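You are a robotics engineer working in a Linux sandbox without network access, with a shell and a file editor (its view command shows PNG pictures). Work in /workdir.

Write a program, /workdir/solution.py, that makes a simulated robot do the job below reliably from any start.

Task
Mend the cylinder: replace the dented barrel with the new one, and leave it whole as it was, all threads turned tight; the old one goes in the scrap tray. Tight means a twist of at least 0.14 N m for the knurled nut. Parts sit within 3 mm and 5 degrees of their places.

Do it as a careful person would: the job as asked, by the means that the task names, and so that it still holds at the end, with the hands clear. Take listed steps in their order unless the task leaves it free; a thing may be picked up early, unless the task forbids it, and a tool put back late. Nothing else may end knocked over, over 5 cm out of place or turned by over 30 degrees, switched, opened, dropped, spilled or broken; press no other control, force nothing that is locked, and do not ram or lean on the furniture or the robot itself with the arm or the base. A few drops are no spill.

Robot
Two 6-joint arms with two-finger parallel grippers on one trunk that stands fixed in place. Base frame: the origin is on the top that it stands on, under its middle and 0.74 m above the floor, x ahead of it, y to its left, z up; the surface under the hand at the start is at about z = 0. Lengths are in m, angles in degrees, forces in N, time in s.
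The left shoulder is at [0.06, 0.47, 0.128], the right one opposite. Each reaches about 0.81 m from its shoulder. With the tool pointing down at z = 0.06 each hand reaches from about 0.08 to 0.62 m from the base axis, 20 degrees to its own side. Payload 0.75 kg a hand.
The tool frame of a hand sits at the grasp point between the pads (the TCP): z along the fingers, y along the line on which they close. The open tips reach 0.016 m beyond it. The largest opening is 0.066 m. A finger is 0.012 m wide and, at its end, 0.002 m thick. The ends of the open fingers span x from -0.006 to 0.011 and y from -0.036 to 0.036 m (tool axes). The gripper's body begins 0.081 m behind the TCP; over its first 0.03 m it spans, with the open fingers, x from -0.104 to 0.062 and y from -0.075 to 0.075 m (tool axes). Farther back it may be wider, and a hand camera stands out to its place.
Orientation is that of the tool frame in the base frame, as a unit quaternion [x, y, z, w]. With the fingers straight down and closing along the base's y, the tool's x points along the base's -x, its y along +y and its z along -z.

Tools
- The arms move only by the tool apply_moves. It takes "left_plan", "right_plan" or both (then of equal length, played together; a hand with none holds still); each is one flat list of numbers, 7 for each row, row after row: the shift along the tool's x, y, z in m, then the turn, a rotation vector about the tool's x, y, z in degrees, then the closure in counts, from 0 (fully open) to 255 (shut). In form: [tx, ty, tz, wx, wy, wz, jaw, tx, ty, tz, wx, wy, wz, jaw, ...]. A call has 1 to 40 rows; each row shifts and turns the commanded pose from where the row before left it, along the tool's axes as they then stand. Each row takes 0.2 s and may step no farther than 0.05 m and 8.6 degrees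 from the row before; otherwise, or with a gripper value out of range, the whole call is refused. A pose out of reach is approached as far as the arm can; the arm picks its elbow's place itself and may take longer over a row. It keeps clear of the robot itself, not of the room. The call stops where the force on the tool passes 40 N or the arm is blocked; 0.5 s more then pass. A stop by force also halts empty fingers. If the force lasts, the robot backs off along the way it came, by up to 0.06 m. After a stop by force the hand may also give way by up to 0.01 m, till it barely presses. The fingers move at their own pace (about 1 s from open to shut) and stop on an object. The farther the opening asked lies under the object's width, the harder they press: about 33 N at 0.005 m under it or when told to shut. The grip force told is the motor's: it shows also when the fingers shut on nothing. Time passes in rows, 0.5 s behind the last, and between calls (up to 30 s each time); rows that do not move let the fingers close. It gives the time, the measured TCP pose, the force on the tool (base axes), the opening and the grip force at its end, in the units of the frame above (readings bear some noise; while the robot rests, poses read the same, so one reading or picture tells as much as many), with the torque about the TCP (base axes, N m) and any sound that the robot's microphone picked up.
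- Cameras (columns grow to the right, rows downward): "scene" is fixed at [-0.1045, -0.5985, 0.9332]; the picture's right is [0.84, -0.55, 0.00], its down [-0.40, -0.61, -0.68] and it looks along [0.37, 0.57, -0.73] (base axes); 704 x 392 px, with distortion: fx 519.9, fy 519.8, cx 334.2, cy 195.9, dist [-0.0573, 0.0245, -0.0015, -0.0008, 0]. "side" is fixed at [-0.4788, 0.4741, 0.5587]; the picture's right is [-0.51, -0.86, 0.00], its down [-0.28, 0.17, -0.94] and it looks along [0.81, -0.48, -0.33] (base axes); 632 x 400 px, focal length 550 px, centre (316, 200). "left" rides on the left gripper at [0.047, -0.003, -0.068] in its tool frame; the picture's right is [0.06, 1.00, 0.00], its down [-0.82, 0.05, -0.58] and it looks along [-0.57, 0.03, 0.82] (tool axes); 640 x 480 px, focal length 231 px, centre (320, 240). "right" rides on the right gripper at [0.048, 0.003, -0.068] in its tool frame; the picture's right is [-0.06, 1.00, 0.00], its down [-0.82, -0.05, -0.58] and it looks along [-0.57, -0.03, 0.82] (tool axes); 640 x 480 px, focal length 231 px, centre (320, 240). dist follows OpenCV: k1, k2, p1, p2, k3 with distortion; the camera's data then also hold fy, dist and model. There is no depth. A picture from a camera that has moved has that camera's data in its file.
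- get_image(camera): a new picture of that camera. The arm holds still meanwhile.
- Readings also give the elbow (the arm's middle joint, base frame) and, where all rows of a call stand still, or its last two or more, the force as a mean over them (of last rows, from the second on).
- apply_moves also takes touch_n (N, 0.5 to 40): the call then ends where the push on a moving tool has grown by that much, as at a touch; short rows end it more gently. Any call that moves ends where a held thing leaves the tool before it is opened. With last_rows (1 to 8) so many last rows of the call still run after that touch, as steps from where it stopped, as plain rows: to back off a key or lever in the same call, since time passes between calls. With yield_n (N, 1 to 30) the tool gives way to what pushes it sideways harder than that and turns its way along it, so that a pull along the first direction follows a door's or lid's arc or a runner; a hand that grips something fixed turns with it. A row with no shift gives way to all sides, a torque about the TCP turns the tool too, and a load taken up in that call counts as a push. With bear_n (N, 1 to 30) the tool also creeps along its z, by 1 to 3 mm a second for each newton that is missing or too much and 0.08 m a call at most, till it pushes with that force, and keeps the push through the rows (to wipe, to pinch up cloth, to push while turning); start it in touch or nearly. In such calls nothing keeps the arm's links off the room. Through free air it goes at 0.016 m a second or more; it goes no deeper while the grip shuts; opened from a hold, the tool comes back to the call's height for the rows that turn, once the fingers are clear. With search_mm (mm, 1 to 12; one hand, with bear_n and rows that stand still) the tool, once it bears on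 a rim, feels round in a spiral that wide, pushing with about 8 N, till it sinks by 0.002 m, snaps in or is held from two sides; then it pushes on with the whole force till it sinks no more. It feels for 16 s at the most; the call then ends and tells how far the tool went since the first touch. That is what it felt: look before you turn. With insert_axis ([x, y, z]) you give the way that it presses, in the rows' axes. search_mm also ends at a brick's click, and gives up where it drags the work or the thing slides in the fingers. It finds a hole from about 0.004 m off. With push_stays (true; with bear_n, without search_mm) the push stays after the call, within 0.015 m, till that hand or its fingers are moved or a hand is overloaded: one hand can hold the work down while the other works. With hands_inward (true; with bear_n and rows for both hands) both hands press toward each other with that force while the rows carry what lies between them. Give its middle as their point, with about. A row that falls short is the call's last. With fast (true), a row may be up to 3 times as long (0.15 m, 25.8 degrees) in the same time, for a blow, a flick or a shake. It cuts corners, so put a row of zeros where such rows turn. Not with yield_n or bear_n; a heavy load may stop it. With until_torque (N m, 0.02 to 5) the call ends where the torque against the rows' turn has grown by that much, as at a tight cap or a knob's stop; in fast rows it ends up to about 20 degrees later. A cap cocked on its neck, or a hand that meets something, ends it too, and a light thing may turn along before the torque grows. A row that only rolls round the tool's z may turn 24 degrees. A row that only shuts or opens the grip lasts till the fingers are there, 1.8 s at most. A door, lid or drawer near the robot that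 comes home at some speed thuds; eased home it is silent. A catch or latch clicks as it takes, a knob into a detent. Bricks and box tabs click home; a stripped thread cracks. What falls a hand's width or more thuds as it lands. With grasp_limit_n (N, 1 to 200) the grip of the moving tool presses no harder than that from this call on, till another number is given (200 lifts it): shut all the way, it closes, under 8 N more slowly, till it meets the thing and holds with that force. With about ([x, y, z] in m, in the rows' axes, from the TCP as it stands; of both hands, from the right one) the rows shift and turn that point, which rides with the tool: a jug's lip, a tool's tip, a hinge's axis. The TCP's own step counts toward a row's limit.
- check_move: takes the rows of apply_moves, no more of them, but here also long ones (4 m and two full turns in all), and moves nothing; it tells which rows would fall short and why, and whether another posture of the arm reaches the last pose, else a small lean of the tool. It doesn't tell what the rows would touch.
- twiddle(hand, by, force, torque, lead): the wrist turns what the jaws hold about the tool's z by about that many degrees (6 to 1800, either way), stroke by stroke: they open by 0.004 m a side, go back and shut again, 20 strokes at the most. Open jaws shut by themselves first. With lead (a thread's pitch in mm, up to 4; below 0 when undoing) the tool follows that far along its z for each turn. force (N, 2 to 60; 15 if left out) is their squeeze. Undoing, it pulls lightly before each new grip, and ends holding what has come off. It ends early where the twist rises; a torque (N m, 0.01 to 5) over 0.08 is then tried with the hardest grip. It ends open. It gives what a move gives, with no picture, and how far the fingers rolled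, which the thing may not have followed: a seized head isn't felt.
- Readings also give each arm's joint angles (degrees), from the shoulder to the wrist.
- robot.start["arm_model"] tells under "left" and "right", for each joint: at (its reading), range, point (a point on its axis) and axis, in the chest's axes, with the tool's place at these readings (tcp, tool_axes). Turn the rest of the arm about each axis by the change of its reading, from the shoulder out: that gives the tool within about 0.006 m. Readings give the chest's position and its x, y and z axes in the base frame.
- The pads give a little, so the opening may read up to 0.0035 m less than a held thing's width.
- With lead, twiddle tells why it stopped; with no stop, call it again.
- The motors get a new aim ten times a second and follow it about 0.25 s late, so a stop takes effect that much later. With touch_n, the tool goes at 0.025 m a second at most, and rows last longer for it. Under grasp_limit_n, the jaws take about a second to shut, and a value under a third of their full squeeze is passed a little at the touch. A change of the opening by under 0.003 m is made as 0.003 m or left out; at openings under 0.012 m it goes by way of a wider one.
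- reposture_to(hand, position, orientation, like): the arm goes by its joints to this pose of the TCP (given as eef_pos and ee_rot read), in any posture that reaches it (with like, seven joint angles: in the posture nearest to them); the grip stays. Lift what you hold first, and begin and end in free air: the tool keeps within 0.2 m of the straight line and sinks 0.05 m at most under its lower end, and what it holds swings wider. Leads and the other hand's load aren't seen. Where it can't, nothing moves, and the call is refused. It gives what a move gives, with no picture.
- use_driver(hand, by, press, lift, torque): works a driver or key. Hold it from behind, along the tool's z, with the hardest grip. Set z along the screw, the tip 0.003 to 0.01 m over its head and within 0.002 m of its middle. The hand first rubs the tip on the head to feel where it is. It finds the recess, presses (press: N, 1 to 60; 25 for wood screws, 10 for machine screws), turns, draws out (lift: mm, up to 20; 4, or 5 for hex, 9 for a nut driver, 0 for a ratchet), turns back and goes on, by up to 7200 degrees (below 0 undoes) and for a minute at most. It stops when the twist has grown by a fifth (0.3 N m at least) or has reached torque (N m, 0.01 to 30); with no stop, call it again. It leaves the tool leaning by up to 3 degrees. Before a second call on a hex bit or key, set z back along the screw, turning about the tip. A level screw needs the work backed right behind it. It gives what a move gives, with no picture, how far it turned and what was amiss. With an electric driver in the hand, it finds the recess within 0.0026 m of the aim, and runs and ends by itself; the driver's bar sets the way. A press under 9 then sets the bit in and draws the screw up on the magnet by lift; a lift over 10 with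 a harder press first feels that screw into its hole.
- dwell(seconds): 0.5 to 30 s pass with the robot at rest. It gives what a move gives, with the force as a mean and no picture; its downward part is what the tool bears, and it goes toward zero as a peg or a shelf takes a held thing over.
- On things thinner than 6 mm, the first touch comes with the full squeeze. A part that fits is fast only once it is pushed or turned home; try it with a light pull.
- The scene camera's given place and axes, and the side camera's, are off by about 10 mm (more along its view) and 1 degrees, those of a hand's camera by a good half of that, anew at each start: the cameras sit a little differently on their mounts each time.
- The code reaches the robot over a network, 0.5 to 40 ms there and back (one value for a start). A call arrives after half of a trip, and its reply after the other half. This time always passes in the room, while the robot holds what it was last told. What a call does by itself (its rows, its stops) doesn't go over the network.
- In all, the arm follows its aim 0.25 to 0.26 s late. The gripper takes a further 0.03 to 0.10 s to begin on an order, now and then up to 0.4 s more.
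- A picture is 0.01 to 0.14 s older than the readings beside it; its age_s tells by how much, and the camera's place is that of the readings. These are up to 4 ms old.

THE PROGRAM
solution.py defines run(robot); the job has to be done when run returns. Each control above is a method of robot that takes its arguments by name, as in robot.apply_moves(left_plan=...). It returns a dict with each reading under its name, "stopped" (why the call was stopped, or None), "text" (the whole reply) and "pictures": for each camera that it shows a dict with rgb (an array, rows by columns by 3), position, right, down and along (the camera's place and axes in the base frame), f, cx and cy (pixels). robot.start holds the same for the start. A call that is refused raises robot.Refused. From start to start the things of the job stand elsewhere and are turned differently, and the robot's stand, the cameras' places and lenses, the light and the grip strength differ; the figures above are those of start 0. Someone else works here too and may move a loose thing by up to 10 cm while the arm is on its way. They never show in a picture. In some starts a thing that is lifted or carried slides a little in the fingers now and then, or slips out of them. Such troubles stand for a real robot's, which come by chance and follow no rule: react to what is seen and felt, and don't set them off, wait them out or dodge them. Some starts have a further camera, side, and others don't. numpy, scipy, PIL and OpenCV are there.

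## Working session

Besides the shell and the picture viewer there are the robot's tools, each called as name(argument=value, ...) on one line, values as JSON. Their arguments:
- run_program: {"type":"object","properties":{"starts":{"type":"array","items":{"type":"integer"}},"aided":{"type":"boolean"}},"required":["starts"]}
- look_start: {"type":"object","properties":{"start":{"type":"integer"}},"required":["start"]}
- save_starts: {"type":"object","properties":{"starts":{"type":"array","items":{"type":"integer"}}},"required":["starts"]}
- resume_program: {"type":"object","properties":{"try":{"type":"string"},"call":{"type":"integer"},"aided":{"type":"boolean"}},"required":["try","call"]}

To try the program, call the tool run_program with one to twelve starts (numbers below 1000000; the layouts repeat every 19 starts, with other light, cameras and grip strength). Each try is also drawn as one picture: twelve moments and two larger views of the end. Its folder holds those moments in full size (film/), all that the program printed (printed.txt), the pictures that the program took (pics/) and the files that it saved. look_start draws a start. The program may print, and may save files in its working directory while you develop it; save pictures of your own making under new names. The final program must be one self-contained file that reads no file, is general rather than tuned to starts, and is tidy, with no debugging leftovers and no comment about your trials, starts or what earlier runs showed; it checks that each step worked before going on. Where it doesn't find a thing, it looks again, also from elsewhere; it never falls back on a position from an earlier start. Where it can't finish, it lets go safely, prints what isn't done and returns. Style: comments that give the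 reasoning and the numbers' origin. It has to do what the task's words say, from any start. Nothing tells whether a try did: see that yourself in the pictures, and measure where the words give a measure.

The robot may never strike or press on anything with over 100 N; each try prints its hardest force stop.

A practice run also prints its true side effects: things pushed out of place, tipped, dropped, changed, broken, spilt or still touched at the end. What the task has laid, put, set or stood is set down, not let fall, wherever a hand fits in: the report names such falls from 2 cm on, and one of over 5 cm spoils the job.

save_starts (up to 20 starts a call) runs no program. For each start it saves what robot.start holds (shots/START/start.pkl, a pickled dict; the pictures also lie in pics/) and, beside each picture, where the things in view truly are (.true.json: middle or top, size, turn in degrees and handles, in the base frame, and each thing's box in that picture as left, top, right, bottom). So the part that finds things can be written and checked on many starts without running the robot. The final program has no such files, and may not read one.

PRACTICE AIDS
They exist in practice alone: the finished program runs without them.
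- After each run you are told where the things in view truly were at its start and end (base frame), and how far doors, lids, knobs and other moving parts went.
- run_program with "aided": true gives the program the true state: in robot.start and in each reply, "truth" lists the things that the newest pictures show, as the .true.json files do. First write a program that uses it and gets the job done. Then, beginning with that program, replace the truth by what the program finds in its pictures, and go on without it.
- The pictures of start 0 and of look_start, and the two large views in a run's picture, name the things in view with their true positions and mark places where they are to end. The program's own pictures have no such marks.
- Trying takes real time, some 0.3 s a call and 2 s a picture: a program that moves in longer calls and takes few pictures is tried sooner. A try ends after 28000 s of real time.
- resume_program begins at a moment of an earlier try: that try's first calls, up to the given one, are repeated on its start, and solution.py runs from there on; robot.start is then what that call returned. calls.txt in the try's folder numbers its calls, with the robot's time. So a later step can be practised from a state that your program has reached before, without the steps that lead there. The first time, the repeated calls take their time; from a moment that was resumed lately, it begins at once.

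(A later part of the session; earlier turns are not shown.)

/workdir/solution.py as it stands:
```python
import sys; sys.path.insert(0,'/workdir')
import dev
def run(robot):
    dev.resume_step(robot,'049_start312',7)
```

```bash
cd /workdir; ls; cat solution.py | head -20; wc -l src/*.py final*.py
```

```text
__pycache__
an1.py
an2.py
an3.py
an4.py
an5.py
an6.py
an7.py
an8.py
ba.pkl
ba.py
boot.py
build.py
cal0.py
cal1.pkl
cal1.py
cal2.pkl
cal2.py
cal3.py
cal4.py
core.py
dev.py
dev0.py
dh.py
dv.py
e1.py
e2.py
e3.py
ed.py
ex1.py
ex2.py
fake.py
fakeall.py
final.py
final_044.py
final_045.py
kin0.py
lay.py
lg.py
lk.py
m1.py
m2.py
mkcp.py
mont.py
ov.py
pics
pics.py
replay.py
runs
sh.sh
shots
slides.py
solution.py
src
src_021
src_025
src_026
src_027
src_031
src_036
src_040
src_044
src_045
src_old1
src_old2
start0
summ.py
summ2.py
t1.py
t10.py
t11.py
t12.py
t13.py
t14.py
t15.py
t16.py
t17.py
t18.py
t19.py
t2.py
t20.py
t21.py
t22.py
t23.py
t24.py
t25.py
t26.py
t27.py
t28.py
t29.py
t3.py
t30.py
t31.py
t32.py
t33.py
t34.py
t4.py
t5.py
t6.py
t7.py
t8.py
t9.py
v
import sys; sys.path.insert(0,'/workdir')
import dev
def run(robot):
    k=dev.start_no()
    dev.random_drops(k,3,None if k%2 else ('end cover','dented barrel','new barrel'))
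    dev.go(robot)
    91 src/p0_head.py
   267 src/p1_edges.py
    49 src/p2_shapes.py
   407 src/p3_hand.py
   129 src/p4_bench.py
   301 src/p5_things.py
   261 src/p6_plan.py
   514 src/p7_job.py
  2024 final.py
  1990 final_044.py
  1996 final_045.py
  8029 total
```

```bash
cd /workdir; cp final_045.py solution.py; cp -r src src_051; cat src/p0_head.py src/p2_shapes.py src/p4_bench.py
```

```text
"""Mend the cylinder: nuts, cover and dented barrel come off, then the new barrel, the cover and the nuts go on.

The parts fit within a millimetre, while the motors' readings are off by many. So all is measured with the hand cameras:
edge models are fitted to their pictures, and the cylinder, which stands fixed, tells each hand where it truly is.
Every step is checked by sight, by the fingers' opening or by torque, and is tried again after a new look if it has failed.
"""
import math
from contextlib import suppress
from functools import cached_property

import cv2
import numpy as np
from scipy import linalg, ndimage
from scipy.spatial.transform import Rotation

MM = 0.001
UP = np.array([0.0, 0.0, 1.0])


# ---------------------------------------------------------------- poses

def rot(vec):
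    return cv2.Rodrigues(np.asarray(vec, float))[0]


def rotvec(matrix):
    return Rotation.from_matrix(matrix).as_rotvec()


def pose(position=(0, 0, 0), axes=None):
    T = np.eye(4)
    T[:3, 3] = position
    if axes is not None:
        T[:3, :3] = axes
    return T


def spin(degrees):
    return pose(axes=rot(UP * math.radians(degrees)))


def shift(x=0.0, y=0.0, z=0.0):
    return pose((x, y, z))


def inv(T):
    return pose(-T[:3, :3].T @ T[:3, 3], T[:3, :3].T)


def move(T, points):
    return np.asarray(points, float) @ T[:3, :3].T + T[:3, 3]


def twist(d):
    """Six numbers (shift, rotation vector) as a pose."""
    return pose(d[:3], rot(d[3:]))


def untwist(T):
    return np.r_[T[:3, 3], rotvec(T[:3, :3])]


def wrap(degrees, period=360.0):
    return (degrees + period / 2) % period - period / 2


def heading(T):
    return math.degrees(math.atan2(T[1, 0], T[0, 0]))


def lean(T):
    """Degrees between a pose's z axis and the vertical, either way up."""
    return math.degrees(math.acos(min(1.0, abs(T[2, 2]))))


def tip_of(T):
    """0 for a thing that stands upright, 90 for one on its side, 180 for one on its head."""
    return 0 if T[2, 2] > 0.95 else 180 if T[2, 2] < -0.95 else 90


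def about(point, motions):
    """Turns about a point instead of the origin."""
    return pose(point) @ motions @ pose(-point)


def norm(v):
    return float(np.linalg.norm(v))


def first(pair):
    return pair[0]
# ---------------------------------------------------------------- the cylinder's parts
# Sizes in mm, measured in close-up pictures. Each part has its origin in the middle of its seating face.

CORNERS = [(-23, -23), (23, 23), (-23, 23), (23, -23)]   # tie rods, in crosswise order
BARREL_SEAT, PISTON_TOP, COVER_SEAT, NUT_SEAT, ROD_TOP = 70, 105, 140, 160, 170
THREAD = 6                                              # a nut is free this far above its seat; the pitch is 1 mm
TRAY_HALF = np.array([85, 75]) * MM


def stand_shape():
    s = Shape().outline(49.8, 74.8, 7, 22).outline(50, 75, 0.5, 22).box(50, 75, 0, 7.5)
    s.outline(39.7, 43, 45.4, 12).box(40, 43, 8, 45.6).outline(30, 30, 46, 10).box(30, 30, 46, BARREL_SEAT)
    for x, y in CORNERS:
        s.circle(math.copysign(34, x), math.copysign(61, y), 12.7, 6.5, 12)
        s.drum(x, y, 2.9, BARREL_SEAT, 156, 10).drum(x, y, 3.05, 156, 168.7, 4).circle(x, y, ROD_TOP + 0.2, 2, 8)
    return s.circle(0, 0, PISTON_TOP, 20.25, 30).drum(0, 0, 23.1, BARREL_SEAT, 101, 4)


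def cover_shape():
    s = Shape().outline(29.9, 29.9, 0, 14).outline(29.9, 29.9, 20, 14).box(30, 30, 0, 20)
    for x, y in CORNERS:
        s.circle(x, y, 20, 3.9, 12).circle(x, y, 0, 3.9, 12)
    return s.circle(0, 0, 22, 7.9, 20).circle(0, 0, 22, 4.4, 14).circle(0, 0, -5, 23.3, 30)


def barrel_shape():
    return (Shape().circle(0, 0, 70, 26.1, 48).circle(0, 0, 70, 23.7, 48).circle(0, 0, 0, 26.1, 30).circle(0, 0, 0, 23.7, 30)
            .drum(0, 0, 26.2, 0, 70, 10, hollow=True))


STAND, COVER, NEW_BARREL = stand_shape(), cover_shape(), barrel_shape()
OLD_BARREL = barrel_shape().circle(0, 0, 10.8, 26.6, 30).circle(0, 0, 28.4, 26.6, 30)   # with its red band
NUT = (Shape().circle(0, 0, 20, 10.83, 28).circle(0, 0, 20, 3.15, 12).circle(0, 0, 8, 10.83, 24)
       .circle(0, 0, 0, 6.45, 16).circle(0, 0, 0, 3.15, 12).drum(0, 0, 10.83, 8, 20, 3).drum(0, 0, 6.45, 0, 8, 2))
NUT_HEAD, BARREL_AXIS = Shape().circle(0, 0, 16, 7, 16).points, Shape().line((0, 0, 0), (0, 0, 70), 12).points


def finger_shape(gap):
    """The fingers' three straight outline edges in the tool frame."""
    s = Shape()
    for side in (-1, 1):
        for a, b, count in (((8.36, 2.21, 15), (14.35, 15.35, -15), 24), ((8, 0.13, 16.2), (-0.3, 0, 15.8), 8),
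                            ((-1.65, 0, 15), (-24.66, 6.39, -48), 36)):
            s.line(*[(x, side * (y + gap / 2 / MM), z) for x, y, z in (a, b)], count)
    return s


FINGER_OUTLINE = np.array([(8.4, 0, 16), (8.4, 2.2, 16), (15, 16, -17), (27.5, 25, -45), (27.5, 48, -45), (0, 48, -62),
                           (-27, 7, -56), (-1.6, 0, 16)]) * MM
# ---------------------------------------------------------------- the bench as a map

CELL = 0.005
CELLS = np.stack(np.meshgrid(np.arange(-0.25, 0.75, CELL), np.arange(-0.75, 0.75, CELL), indexing="ij"), -1)


def cell_of(points):
    index = np.rint((np.asarray(points)[..., :2] - CELLS[0, 0]) / CELL).astype(int)
    return tuple(np.moveaxis(np.clip(index, 0, np.array(CELLS.shape[:2]) - 1), -1, 0))


def footprint(T, half_x, half_y):
    """Each cell's distance from a rectangle; negative inside it."""
    beyond = abs((CELLS - T[:2, 3]) @ spin(heading(T))[:2, :2]) - (half_x, half_y)
    return np.linalg.norm(np.maximum(beyond, 0), axis=2) + np.minimum(beyond.max(2), 0)


def grow(grid, radius):
    size = 2 * round(radius / CELL) + 1
    return cv2.dilate(grid.astype(np.float32), cv2.getStructuringElement(cv2.MORPH_ELLIPSE, (size, size)))


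def tint(colours):
    """Colour without brightness, as a complex number: its angle is the hue and its size the saturation."""
    r, g, b = np.moveaxis(np.log(colours + 4), -1, 0)
    return r - (g + b) / 2 + 0.866j * (g - b)


def wood_tint(pic):
    """Most of what lies above the fingers in a hand's picture is bench."""
    tints = tint(pic.image[:pic.height * 2 // 5:2, ::2]).ravel()
    warm = tints[(abs(tints) > 0.15) & (abs(np.angle(tints) - 0.63) < 0.35)]
    return complex(np.median(warm.real), np.median(warm.imag))


def hues(colours, wood):
    """Which colours are wood, paint or metal. They are judged against the wood, as the cameras differ in saturation."""
    ratio = tint(colours) / wood
    strength, hue, lit = abs(ratio), np.degrees(np.angle(ratio)), colours.max(-1) > 40

    def near(angle, width):
        return lit & (abs(wrap(hue - angle)) < width)

    # Brass is a little yellower and much deeper than the wood; where it glares it is paler but yellower still.
    brass = near(24, 21) & (strength > 0.55) & (strength + hue / 18 > 1.7)
    return {"wood": (abs(ratio - 1.12) < 0.45) & (colours[..., 1] > 55) & ~brass, "brass": brass,
            "red": near(-36, 16) & (strength > 1.2), "blue": near(185, 35) & (strength > 0.5)}


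class View:
    """A hand's picture with the camera's pose, and what the hand holds in front of it."""

    def __init__(self, hand, pic):
        self.pic, self.camera, self.wood = pic, hand.camera, hand.wood
        self.hiding = [(hand.part.shape, hand.held)] if hand.part else []

    def hues_at(self, points, hiding):
        local = move(inv(self.camera), points)
        pixels = self.pic.project(local)
        seen = self.pic.shows(pixels) & (local[..., 2] > 0.01)
        for shape, T in hiding:
            seen[seen] = ~shape.hides(move(inv(T), self.camera[:3, 3]), move(inv(T), points[seen]))
        return {"seen": seen, **{name: found & seen for name, found in hues(self.pic.colours(pixels), self.wood).items()}}

    def level(self, z):
        """The colours of the map's cells at this height. Slanting views are left out, as they err too much."""
        near = np.linalg.norm(CELLS - self.camera[:2, 3], axis=2) < 1.5 * self.camera[2, 3]
        found = self.hues_at(np.dstack([CELLS, np.full(CELLS.shape[:2], z)]), self.hiding)
        return {name: cells & near for name, cells in found.items()}


def find_patch(views, colour, z, outside):
    """Where a flat pattern covers most of this colour and least wood: the share of it in that colour, and its pose.

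    `outside(xy)` is the distance from the pattern in its own axes.
    """
    levels = [view.level(z) for view in views]
    wood, paint = (sum(level[name].astype(np.float32) for level in levels) for name in ("wood", colour))
    evidence = ((paint - wood) / np.maximum(paint + wood, 1)).astype(np.float32)
    span = np.arange(-24, 25) * CELL
    around, best = np.stack(np.meshgrid(span, span, indexing="ij"), -1), (0.0, None)
    for yaw in range(-90, 90, 3):
        inside = np.clip(0.5 - outside(around @ spin(yaw)[:2, :2]) / CELL, 0, 1).astype(np.float32)
        score = cv2.filter2D(evidence, -1, inside / inside.sum(), borderType=cv2.BORDER_CONSTANT)
        if score.max() > best[0]:
            best = (float(score.max()), shift(*CELLS.reshape(-1, 2)[score.argmax()]) @ spin(yaw))
    return best


def outside_nuts(xy):
    return np.linalg.norm(abs(xy) - 23 * MM, axis=-1) - 10.8 * MM


def outside_tray(xy):
    return (abs(xy) - TRAY_HALF).max(-1)


def recognise(view):
    """Find the whole cylinder with a hand whose tilt is not yet known.

    The four brass heads give the top; a search through the tilts then lays the rest onto the picture.
    Returns the fit's quality and the cylinder's pose as this hand sees it.
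    """
    pic, camera, top = view.pic, view.camera, shift(z=(NUT_SEAT + 20) * MM)
    things = Bench(np.eye(4)).landmarks()
    share, heads = find_patch([view], "brass", top[2, 3], outside_nuts)
    best = (0.0, None)
    if share < 0.25:
        return best

    def fitted(T, low, spread):
        def edges_at(M):
            points, ways = visible_edges(pic, camera, moved(M @ T, things))
            high = move(inv(M @ T), points)[:, 2] > low
            return points[high], ways[high]

        return fit_pose(edges_at, pic, camera, T @ top, spread, [4, 3, 3, 2, 2, 1.5, 1.5, 1, 1, 0.8])[0] @ T

    for quarter in (0, 90):
        rough = fitted(heads @ spin(quarter), (NUT_SEAT - 1) * MM, spread_of(15, 4))
        points, ways = visible_edges(pic, inv(rough) @ camera, things)
        tilts = np.arange(-8, 8.1, 0.7)
        poses = rough @ top @ grid_of([0], [0], [-4 * MM, 0, 4 * MM], tilts, tilts, [-2, 0, 2]) @ inv(top)
        low = points[:, 2] < COVER_SEAT * MM
        if low.sum() > 30:
            for T in poses[np.argsort(-scan(pic, camera, points[low], ways[low], poses))[:8]]:
                T = fitted(T, -1, spread_of(10, 3))
                best = max(best, (support(pic, camera, moved(T, things))[0], T), key=first)
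    return best
```

```bash
cd /workdir; cat src/p7_job.py | head -270
```

```text
# ---------------------------------------------------------------- the job

ASIDE, SCRAP, SEAT, AGAIN = "to one side", "into the scrap tray", "onto the cylinder", "tightened once more"
# Where each hand looks over its half of the bench from: x, y to its own side, and its turn. HIGH clears the leaflet.
LOOKOUTS, PARKING, HIGH = [(0.21, 0.07, 0), (0.19, 0.15, 150), (0.14, 0.24, -20), (0.28, 0.3, -45), (0.3, 0.14, 0)], (0.3, 0.47, 0), 0.32
SWING = 168                           # a stroke goes this far either way, of the wrist's 175 degrees
STROKE = 2 * SWING / 360 * MM         # how far one stroke moves a nut
HOVER = 4 * MM                        # how far over its guide a part is lined up
TIGHT = 0.14                          # N m, as asked; one reading of it scatters by 0.025
IDLE = 0.08                           # N m: what the wrist's friction reads while it turns a loose nut


def upright(x, y, z, yaw):
    return shift(x, y, z) @ spin(yaw) @ FLIP


class Job:
    def __init__(self, robot):
        self.hands = [Hand(robot, name) for name in ("right", "left")]   # the hand last used comes first
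        self.bench, self.placed, self.parked = None, set(), set()
        self.steps, self.begun = [], False

    # -- getting about

    def fly_over(self, hand, T):
        """Up and across, each as a move of its own, so that the trailing arm cuts no corner."""
        tools = Planner(self.bench).route(hand, T)
        rise = tools[0][2, 3] - hand.tool[2, 3]
        if rise > 4 * MM:
            # A tilted hand may have to give up some of its tilt on the way up, so its reach is not checked.
            hand.go_through([shift(z=z) @ hand.tool for z in np.linspace(0, rise, 1 + math.ceil(rise / 0.025))[1:]])
        # Only up here is there always room to set the fingers for the next grasp.
        if not hand.part and hand.jaw != hand.ajar:
            hand.set_jaw(hand.ajar)
        hand.go_through(tools[1:])
        return tools[-1][2, 3] - T[2, 3]

    def travel(self, hand, T):
        if abs(self.fly_over(hand, T)) > 4 * MM:
            hand.go(T)

    def go_high(self, hand, x, y, yaw):
        T = hand.base @ upright(x, y * hand.side, HIGH, yaw * hand.side)
        if hand.tool[2, 3] > HIGH - 0.025 or self.bench is None:
            hand.go(T, 0.035)
        else:
            self.travel(hand, T)

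    def park(self, hand):
        if hand not in self.parked:
            self.go_high(hand, *PARKING)
            self.parked.add(hand)

    def use(self, hand):
        """Only one hand is over the work at a time."""
        self.hands.sort(key=lambda other: other is not hand)
        self.park(self.hands[1])
        self.parked.discard(hand)

    # -- looking

    def look(self, hand):
        """A new view. It also brings up to date where the hand is, and how a held part sits in the fingers."""
        pic = hand.picture()
        if hand.part:
            self.check_hold(hand, pic)
        if hand in self.placed:
            hand.locate(pic, self.bench.landmarks(), View(hand, pic).hiding)
        else:
            self.place_hand(hand, pic)
        return View(hand, pic)

    def place_hand(self, hand, pic):
        """Tie a hand to the cylinder for the first time. The first hand to see it fixes where it stands on the map."""
        score, seen = recognise(View(hand, pic))
        if score < 0.68:
            return
        if self.bench is None:
            self.bench = Bench(shift(*move(seen, [0, 0, NUT_SEAT * MM])[:2]) @ spin(heading(seen)))
        if abs(wrap(heading(seen) - heading(self.bench.stand))) > 90:
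            seen = seen @ spin(180)
        hand.correct(pic, self.bench.landmarks(), [], seen @ inv(self.bench.stand))
        self.placed.add(hand)

    def check_hold(self, hand, pic):
        """A held part can slide along the pads and pitch between them, but hardly move in any other way."""
        part = hand.part
        if not hand.grips:
            raise Trouble(f"the {part.name} has slipped out of the fingers")
        spread = spread_of([2, 0.5, 2], [0.5, 2, 0.5])
        best = fit_thing(pic, hand.mount, part.shape, hand.hold, spread, pivot=np.eye(4))
        if best[0] < 0.85:
            slides = np.arange(-12, 12.1, 1.2) * MM
            holds = grid_of(slides, [0], slides, [0], np.arange(-20, 21, 2), [0]) @ hand.hold
            points, ways = visible_edges(pic, inv(hand.hold) @ hand.mount, [(part.shape, np.eye(4))])
            for hold in holds[np.argsort(-scan(pic, hand.mount, points[::2], ways[::2], holds))[:3]]:
                score, hold = fit_thing(pic, hand.mount, part.shape, hold, spread, pivot=np.eye(4))
                best = max(best, (score - 0.03, hold), key=first)
        hand.hold_score = best[0]  #dev
        if best[0] > 0.55:
            hand.hold = best[1]

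    def survey(self, hands):
        """Views from all lookouts of these hands; the trays and the map are brought up to date."""
        views = []
        for hand in list(hands):
            self.use(hand)
            own = []
            for lookout in 2 * LOOKOUTS:
                if len(own) < len(LOOKOUTS):
                    self.go_high(hand, *lookout)
                    view = self.look(hand)
                    own += [view] * (hand in self.placed)
            if not own:
                raise Trouble(f"the {hand.name} camera does not find the cylinder")
            views += own
        self.bench.origin = twist(np.mean([untwist(hand.base) for hand in self.placed], axis=0))
        self.bench.scrap_tray.find(views)
        self.bench.parts_tray.find(views)
        self.bench.note(views)
        return views

    def confirm(self, part, view):
        """Make sure that a part shows where it was last seen; a nut may also be higher or lower on its thread."""
        guesses = [(T, 0) for T in [part.pose] + self.bench.seats(part, part.play)] if part.mounted else [(part.pose, 12)]
        score, T = max((self.bench.sight(view, part, *guess) for guess in guesses), key=first)
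        part.score = score  #dev
        # An empty place scores 0.2 or so; a find that the fingers have not borne out yet has to do better than a known one.
        if score < (0.6 if part.sought else 0.45):
            raise Missing(part, view)
        part.seen_at(T)

    def hunt(self, part, views=()):
        """Find a part that is not where it was: with the hand at work and, unless that leaves no doubt, also with the other."""
        views = list(views)
        for hand, needed in zip(list(self.hands), (SURE, LIKELY)):
            views += self.survey([hand])
            T = self.bench.search(views, part, needed)
            if T is not None:
                part.seen_at(T)
                part.sought.append(part.middle)
                return self.inspect(part)
        part.laid = None
        raise Trouble(f"the {part.name} is nowhere to be seen")

    def inspect(self, part):
        """Only a close look tells for sure where a part is and which way up."""
        ways = self.takings(part)
        if ways:
            hand, turn, grasp = ways[0][1:]
            self.hover(hand, part, turn, grasp)
        else:
            hand, _, tools = Planner(self.bench, part).rolling(self.hands)
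            self.use(hand)
            hand.grasp = None
            self.fly_over(hand, tools[0])
        view = self.look(hand)
        T = self.bench.search([view], part, 0.6, near=True)
        if T is None:
            raise Missing(part, view)
        part.seen_at(T)
        if ways:
            part.tried.pop()

    # -- taking and putting

    def takings(self, part):
        return Planner(self.bench, part).takings(self.hands, part.pose, part.mounted)

    def hover(self, hand, part, turn, grasp):
        """Go to where the part would be lifted to. Returns that height over the grasp, and the one at which the fingers just clear it."""
        self.use(hand)
        tool = part.pose @ spin(turn) @ grasp.pose
        hand.grasp, hand.axis, part.turn = grasp, tool[:3, 2], turn
        part.tried.append(tool[:3, 0])
        over = part.span(part.pose)[1] - tool[2, 3] + TIP + 7 * MM
        height = max(part.way_out(part.pose, part.mounted), over)
        self.travel(hand, shift(z=height) @ tool)
        return height, over

    def reach_for(self, hand, part, turn, grasp):
        """Bring the open fingers round a part, looking at it on the way down."""
        planned, inside = part.pose, spin(turn) @ grasp.pose
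        height, over = self.hover(hand, part, turn, grasp)
        while True:
            view = self.look(hand)
            self.confirm(part, view)
            off = norm(part.pose[:3, 3] - planned[:3, 3])
            if off > 15 * MM or off > 3 * MM and Planner(self.bench, part).costs(hand, part.pose, part.mounted, grasp)[turn // 3] == math.inf:
                raise Missing(part, view)
            if height < over + 10 * MM:
                break
            height = over
            hand.go(shift(z=height) @ part.pose @ inside, 0.012)
        hand.settle(shift(z=height) @ part.pose @ inside, 1.2 * MM, 4 * MM, 1.5)
        if hand.feel_to(part.pose @ inside, 6 * MM) > 4 * MM:
            raise Trouble(f"the fingers touched something on their way to the {part.name}")
        hand.settle(part.pose @ inside, 0.7 * MM)

    def draw(self, hand, part, start):
        """Grip a part. If it is on the rods, returns whether it follows a light pull."""
        hand.set_jaw(SHUT)
        if not hand.grips:
            raise Trouble(f"the fingers did not close on the {part.name}")
        return not part.mounted or hand.feel_to(shift(z=12 * MM) @ start, 4 * MM) < 6 * MM

    def take(self, hand, part, turn, grasp):
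        self.reach_for(hand, part, turn, grasp)
        inside, on_thread = spin(turn) @ grasp.pose, part.mounted and part.play
        # A nut that only rests on its rod can bind if it is turned back, so one that looks loose is pulled first.
        free = not (on_thread and part.rise < part.play - 1.5 * MM) and self.draw(hand, part, part.pose @ inside)
        if on_thread and not free:
            self.unscrew(hand, part)
            free = self.draw(hand, part, part.pose @ inside)
        if not free:
            raise Trouble(f"the {part.name} does not come off")
        hand.part, hand.hold, self.bench.lifted = part, inv(grasp.pose), part
        part.tried, part.sought = [], []
        hand.go(shift(z=part.way_out(part.pose, part.mounted)) @ part.pose @ inside, 0.006 if part.mounted else 0.012)
        self.look(hand)

    def goals(self, part, where, hands):
        if where == SEAT:
            return [part.seat]
        if where == SCRAP:
            return [self.bench.on_floor(part, self.bench.scrap_tray.pose)]
        # On the arm's own side of the cylinder, and far enough from it for the gripper's body to turn.
        towards = (hands[0].shoulder - self.bench.stand[:3, 3]) * [1, 1, 0]
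        return Planner(self.bench, part).spots(hands, self.bench.stand[:3, 3] + 0.17 * towards / norm(towards), 30, 0.02, part.play)

    def put(self, hand, where, stop=None):
        """Carry the held part to its place (or to a stop on the way there), lower it till it touches, and let go."""
        part, bench = hand.part, self.bench
        for _ in range(3):
            goals = stop or self.goals(part, where, [hand])
            # The hand makes up for a part's slide in the fingers, except in a quarter turn, which leaves it no room for that.
            grasp = hand.grasp if tip_of(part.pose) else Grasp(inv(hand.hold), hand.grasp.width, hand.grasp.opening)
            planner = Planner(bench, part)
            goal = planner.placing(hand, grasp, part.turn, goals)[1]
            # A part that sits deep in the fingers leaves their tips no room; they may then touch down just before it.
            goal = planner.placing(hand, hand.grasp, part.turn, goals)[1] if goal is None else goal
            if goal is None:
                break
            if tip_of(part.pose):
                goal = bench.on_floor(part, goal @ grasp.pose @ hand.hold)
            mounted = goals[0] is part.seat
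            self.travel(hand, shift(z=part.way_out(goal, mounted)) @ goal @ inv(hand.hold))
            if self.still_there(hand, goal) and (self.fit_on(hand, goal) if mounted else self.set_down(hand, goal)):
                return self.let_go(hand)
        raise Trouble(f"the {part.name} does not go {where}")

    def still_there(self, hand, goal):
        """Look, and if the goal is in a tray that has been moved, find that tray again."""
        view = self.look(hand)
        if all(tray.confirm(view) for tray in self.bench.trays() if tray.covers(goal)):
            return True
        self.survey([hand])
        return False

    def thread_on(self, hand, goal, level, within):
        """Line the held part up by eye just over a guide that ends at this level, and lower it 4 mm onto that."""
        crossing = shift(z=level - goal[2, 3]) @ goal
        hand.feel_to(shift(z=HOVER) @ crossing @ inv(hand.hold), 10 * MM)
        for _ in range(4):
            self.look(hand)
            before = hand.q
            if hand.settle(hand.raised(crossing @ inv(hand.hold), HOVER), within, 1.5 * MM, 1.0, hand.hold) and norm(hand.q - before) < 0.02:
                break
        middle = hand.middle
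        for depth in (4.5 * MM, 6 * MM):
```

```bash
cd /workdir; cat src/p7_job.py | tail -n +271
```

```text
            hand.dip(hand.held[2, 3] - level + depth)
            if hand.held[2, 3] < level - 2.5 * MM:
                return True
        hand.middle = middle
        return False

    def fit_on(self, hand, goal):
        """Each part has to find the rods' tips and, if it is a barrel, then the piston."""
        part = hand.part
        levels = [level * MM for level in (ROD_TOP, PISTON_TOP) if level * MM > goal[2, 3]]
        if not all(self.thread_on(hand, goal, level, (0.35 if part.play else 0.6) * MM) for level in levels):
            return False
        return part.play or hand.feel_to(shift(z=-1 * MM) @ goal @ inv(hand.hold), 5 * MM) < 3 * MM

    def set_down(self, hand, goal):
        hand.go(shift(z=15 * MM) @ goal @ inv(hand.hold), 0.006)
        if not self.still_there(hand, goal):
            return False
        # If the part does not get down, something is in the way that the map knows nothing of; the place is then left alone.
        self.bench.awkward.append(goal)
        hand.settle(shift(z=15 * MM) @ goal @ inv(hand.hold), 1.5 * MM, 4 * MM, 1.0, hand.hold)
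        if hand.feel_to(shift(z=-1.5 * MM) @ goal @ inv(hand.hold), 2.5 * MM) >= 6 * MM:
            return False
        self.bench.awkward.pop()
        return True

    def let_go(self, hand):
        part = hand.part
        part.seen_at(hand.held @ spin(-part.turn))
        part.laid = tip_of(part.pose)
        hand.part = self.bench.lifted = None
        self.back_off(hand, part)

    def back_off(self, hand, part):
        """Open the fingers, rise till they are over the part, and see how it stands."""
        hand.set_jaw(hand.ajar)
        hand.go(shift(z=part.span(part.pose)[1] - hand.tool[2, 3] + TIP + 10 * MM) @ hand.tool, 0.008)
        self.confirm(part, self.look(hand))

    def roll_out(self, part):
        """Feel for a lying part's back with the shut fingertips, and roll it away from what is in the hand's way."""
        hand, grasp, tools = Planner(self.bench, part).rolling(self.hands)
        self.use(hand)
        hand.grasp = grasp
        self.travel(hand, shift(z=0.06) @ tools[0])
        self.look(hand)
        hand.go(shift(z=12 * MM) @ tools[0], 0.008)
        hand.settle(shift(z=12 * MM) @ tools[0], 1.2 * MM, 4 * MM, 1.5)
        if hand.feel_to(shift(z=-2 * MM) @ tools[0], 2.5 * MM) < 8 * MM:
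            # The joints' friction may swallow a light press, so each further try goes deeper.
            depth = np.clip(2 * len(part.sought), 2, 6) * MM
            hand.go_through(shift(z=hand.tool[2, 3] - tools[0, 2, 3] - depth) @ tools)
        hand.go(shift(z=0.04) @ hand.tool, 0.008)
        hand.grasp = None

    def arrived(self, part, where):
        if where == SEAT:
            return part.mounted and part.rise < part.play + 3 * MM
        if where == SCRAP:
            return self.bench.scrap_tray.covers(pose(part.middle), part.radius - 5 * MM) and part.span(part.pose)[0] < 10 * MM
        return part.pose[2, 2] > 0.999 and part.span(part.pose)[0] < 10 * MM

    def bring(self, part, where):
        """Move a part, in several legs if need be."""
        for _ in range(8):
            if self.arrived(part, where):
                if part.laid is not None or part.mounted and part.play or not self.takings(part):
                    return
                # A part that has only fallen there may be in the way later on, so it is taken up and set down properly.
                part.laid = tip_of(part.pose)
            ways = self.takings(part)
            if not ways:
                self.roll_out(part)
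                self.hunt(part)
                continue
            goals = self.goals(part, where, self.hands[:1] if part.play else self.hands)
            hand, turn, grasp, leg = Planner(self.bench, part).transfer(self.hands, ways, goals)
            self.take(hand, part, turn, grasp)
            self.put(hand, where, None if leg is goals else leg)
        raise Trouble(f"the {part.name} does not stay where it is put")

    # -- the nuts

    def regrip(self, hand, nut, rise, roll):
        """Swing the opened fingers back round the nut, and centre them on it again."""
        hand.roll_to(roll, hand.ajar)
        axes = hand.tool[:3, :3]
        hand.settle(pose(move(nut.seat, (rise + nut.grip) * UP), rot(np.cross(axes[:, 2], hand.axis)) @ axes), 0.9 * MM, 2 * MM, 1.0)

    def unscrew(self, hand, nut):
        """Ends with the fingers as they came, and the nut resting loose on its rod. A turn too many does no harm."""
        roll = hand.roll
        for rise in np.arange(nut.rise - 1.5 * MM if nut.rise > 2 * MM else 0, nut.play + 0.45 * MM, STROKE):
            self.regrip(hand, nut, min(rise + STROKE / 2, nut.play), SWING)
            hand.roll_to(-SWING, SHUT)
            nut.pose = nut.seat @ shift(z=min(rise + STROKE, nut.play))
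        self.regrip(hand, nut, nut.play, roll)

    def screw_down(self, hand, nut):
        """Quick strokes while the nut is well off its seat, then slow ones, which a rise in torque ends in time."""
        for rise in min(nut.rise, nut.play) - STROKE * np.arange(10):
            self.regrip(hand, nut, max(rise - STROKE / 2, 0), -SWING)
            quick = rise > 1.8 * STROKE
            if hand.roll_to(SWING, SHUT, 23.9 if quick else 9, until_torque=0.12 if quick else 0.08):
                # The stop has left the arm's aim in doubt, and a grip that is off centre would pull sideways.
                hand.set_jaw(hand.ajar)
                hand.anchor()
                if self.tighten(hand, nut, max(rise - STROKE / 2, 0)):
                    return
        raise Trouble(f"{nut.name} does not come tight")

    def tighten(self, hand, nut, rise):
        """Once the nut bears, each step of 3 degrees adds about 0.02 N m, so the thread gets little more than it needs."""
        self.regrip(hand, nut, rise, -20)
        hand.set_jaw(SHUT)
        twists, place = [0.0] * 8, hand.tool[:3, 3]
        # Pads that slip on the knurl walk off the nut.
        while hand.roll < SWING - 6 and hand.grips and norm(hand.tool[:3, 3] - place) < 3 * MM:
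            hand.roll_to(hand.roll + (3 if np.mean(twists[-3:]) > 0.02 else 6), SHUT)
            twists.append(hand.torque - IDLE)
            nut.torques = twists[8:] + [norm(hand.tool[:3, 3] - place) * 100]  #dev
            # A weak grip slips a little sooner; a long run of readings then makes up for the smaller margin.
            if np.mean(twists[-3:]) > TIGHT + 0.045 or np.mean(twists[-8:]) > TIGHT + 0.015:
                return hand.grips
        return False

    def fasten(self, nut, again):
        self.bring(nut, SEAT)
        ways = self.takings(nut)
        if not ways:
            raise Trouble(f"no hand reaches {nut.name}")
        hand, turn, grasp = ways[0][1:]
        self.reach_for(hand, nut, turn, grasp)
        if not (again and self.tighten(hand, nut, 0)):
            self.screw_down(hand, nut)
        nut.pose = nut.seat
        self.back_off(hand, nut)
        if not nut.seated:
            self.inspect(nut)
        if not nut.seated:
            self.bring(nut, ASIDE)
            raise Trouble(f"{nut.name} jammed before it was down")

    # -- the whole

    def recover(self):
        """Set down what the hand still holds, or else draw the fingers up out of the work."""
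        hand = self.hands[0]
        if hand.part and hand.grips:
            try:
                return self.put(hand, ASIDE, [hand.part.pose] if tip_of(hand.part.pose) else None)
            except Trouble:
                if hand.part and hand.grips:
                    raise
        lost, hand.part, self.bench.lifted = hand.part, None, None
        hand.set_jaw(hand.ajar)
        if hand.tool[2, 3] < 0.21:
            hand.go(shift(z=0.02) @ hand.tool, 0.008)
        if lost:
            lost.pose, lost.mounted, lost.laid = None, False, None
            # A barrel may have landed on either end, so the old one's red band is no longer to be relied on.
            lost.shape = NEW_BARREL if lost.tube else lost.shape

    def persist(self, part, where):
        """Try a step till it works, finding the part anew after each mishap."""
        views = [] if part.pose is None else None
        for _ in range(12):
            try:
                if views is not None:
                    self.recover()
                    self.hunt(part, views)
                return self.fasten(part, where == AGAIN) if part.play and where != ASIDE else self.bring(part, where)
            except MISHAPS as trouble:
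                print(f"{trouble}; looking again")
                views = getattr(trouble, "views", [])
        raise Trouble(f"gave up on the {part.name}")

    def get_bearings(self):
        for hand in self.hands:
            hand.picture()
            hand.anchor()
        for _ in range(2):
            views = self.survey(self.hands)
            T = self.bench.search(views, self.bench.new, LIKELY, tips=[0])
            if T is not None and self.bench.scrap_tray.pose is not None:
                self.bench.new.seen_at(T)
                self.hands.sort(key=lambda hand: norm(hand.shoulder - self.bench.stand[:3, 3]))
                return
        raise Trouble("the new barrel or the scrap tray is nowhere to be seen")

    def review(self):
        """Of all that the job has moved, only the dented barrel is still loose, so it may have been moved since."""
        old = self.bench.old
        hand = min(self.hands, key=lambda hand: norm(hand.shoulder - old.middle))
        score, T = max((self.bench.sight(view, old, old.pose, 12) for view in self.survey([hand])), key=first)
        old.pose = T if score > 0.6 else None
        self.persist(old, SCRAP)

    def mend(self):
        if self.bench is None:  #dev
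            self.begin()  #dev
        while self.steps:
            self.persist(*self.steps[0])
            self.steps.pop(0)
        self.review()
        for hand in self.hands:
            self.park(hand)

    def begin(self):
        self.get_bearings()
        bench = self.bench
        self.steps = [(part, ASIDE) for part in bench.nuts + [bench.cover]] + [(bench.old, SCRAP)]
        self.steps += [(part, SEAT) for part in [bench.new, bench.cover] + bench.nuts]
        # The later nuts press the cover down and so take some load off the earlier ones.
        self.steps += [(nut, AGAIN) for nut in bench.nuts]
        self.begun = True

    def give_up(self):
        """Leave the hands empty and clear of the work. A part that can be taken nowhere is lowered where it is."""
        if self.bench is None:
            return
        hand = self.hands[0]
        with suppress(*MISHAPS):
            self.recover()
        if hand.part:
            with suppress(*MISHAPS):
                hand.feel_to(shift(z=-hand.part.span(hand.held)[0]) @ hand.tool, 3.5 * MM)
            with suppress(*MISHAPS):
                self.let_go(hand)
        for hand in self.hands:
            with suppress(*MISHAPS):
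                self.park(hand)


def run(robot):
    job = Job(robot)
    try:
        job.begin()
        job.mend()
        print("The new barrel is in, all four nuts are tight, and the dented barrel is in the scrap tray.")
    except MISHAPS as trouble:
        job.give_up()
        left = "; ".join(f"{part.name} {where}" for part, where in job.steps)
        print(f"Cannot finish: {trouble}. Not done: {left or ('the last check' if job.begun else 'all of the job')}.")
```

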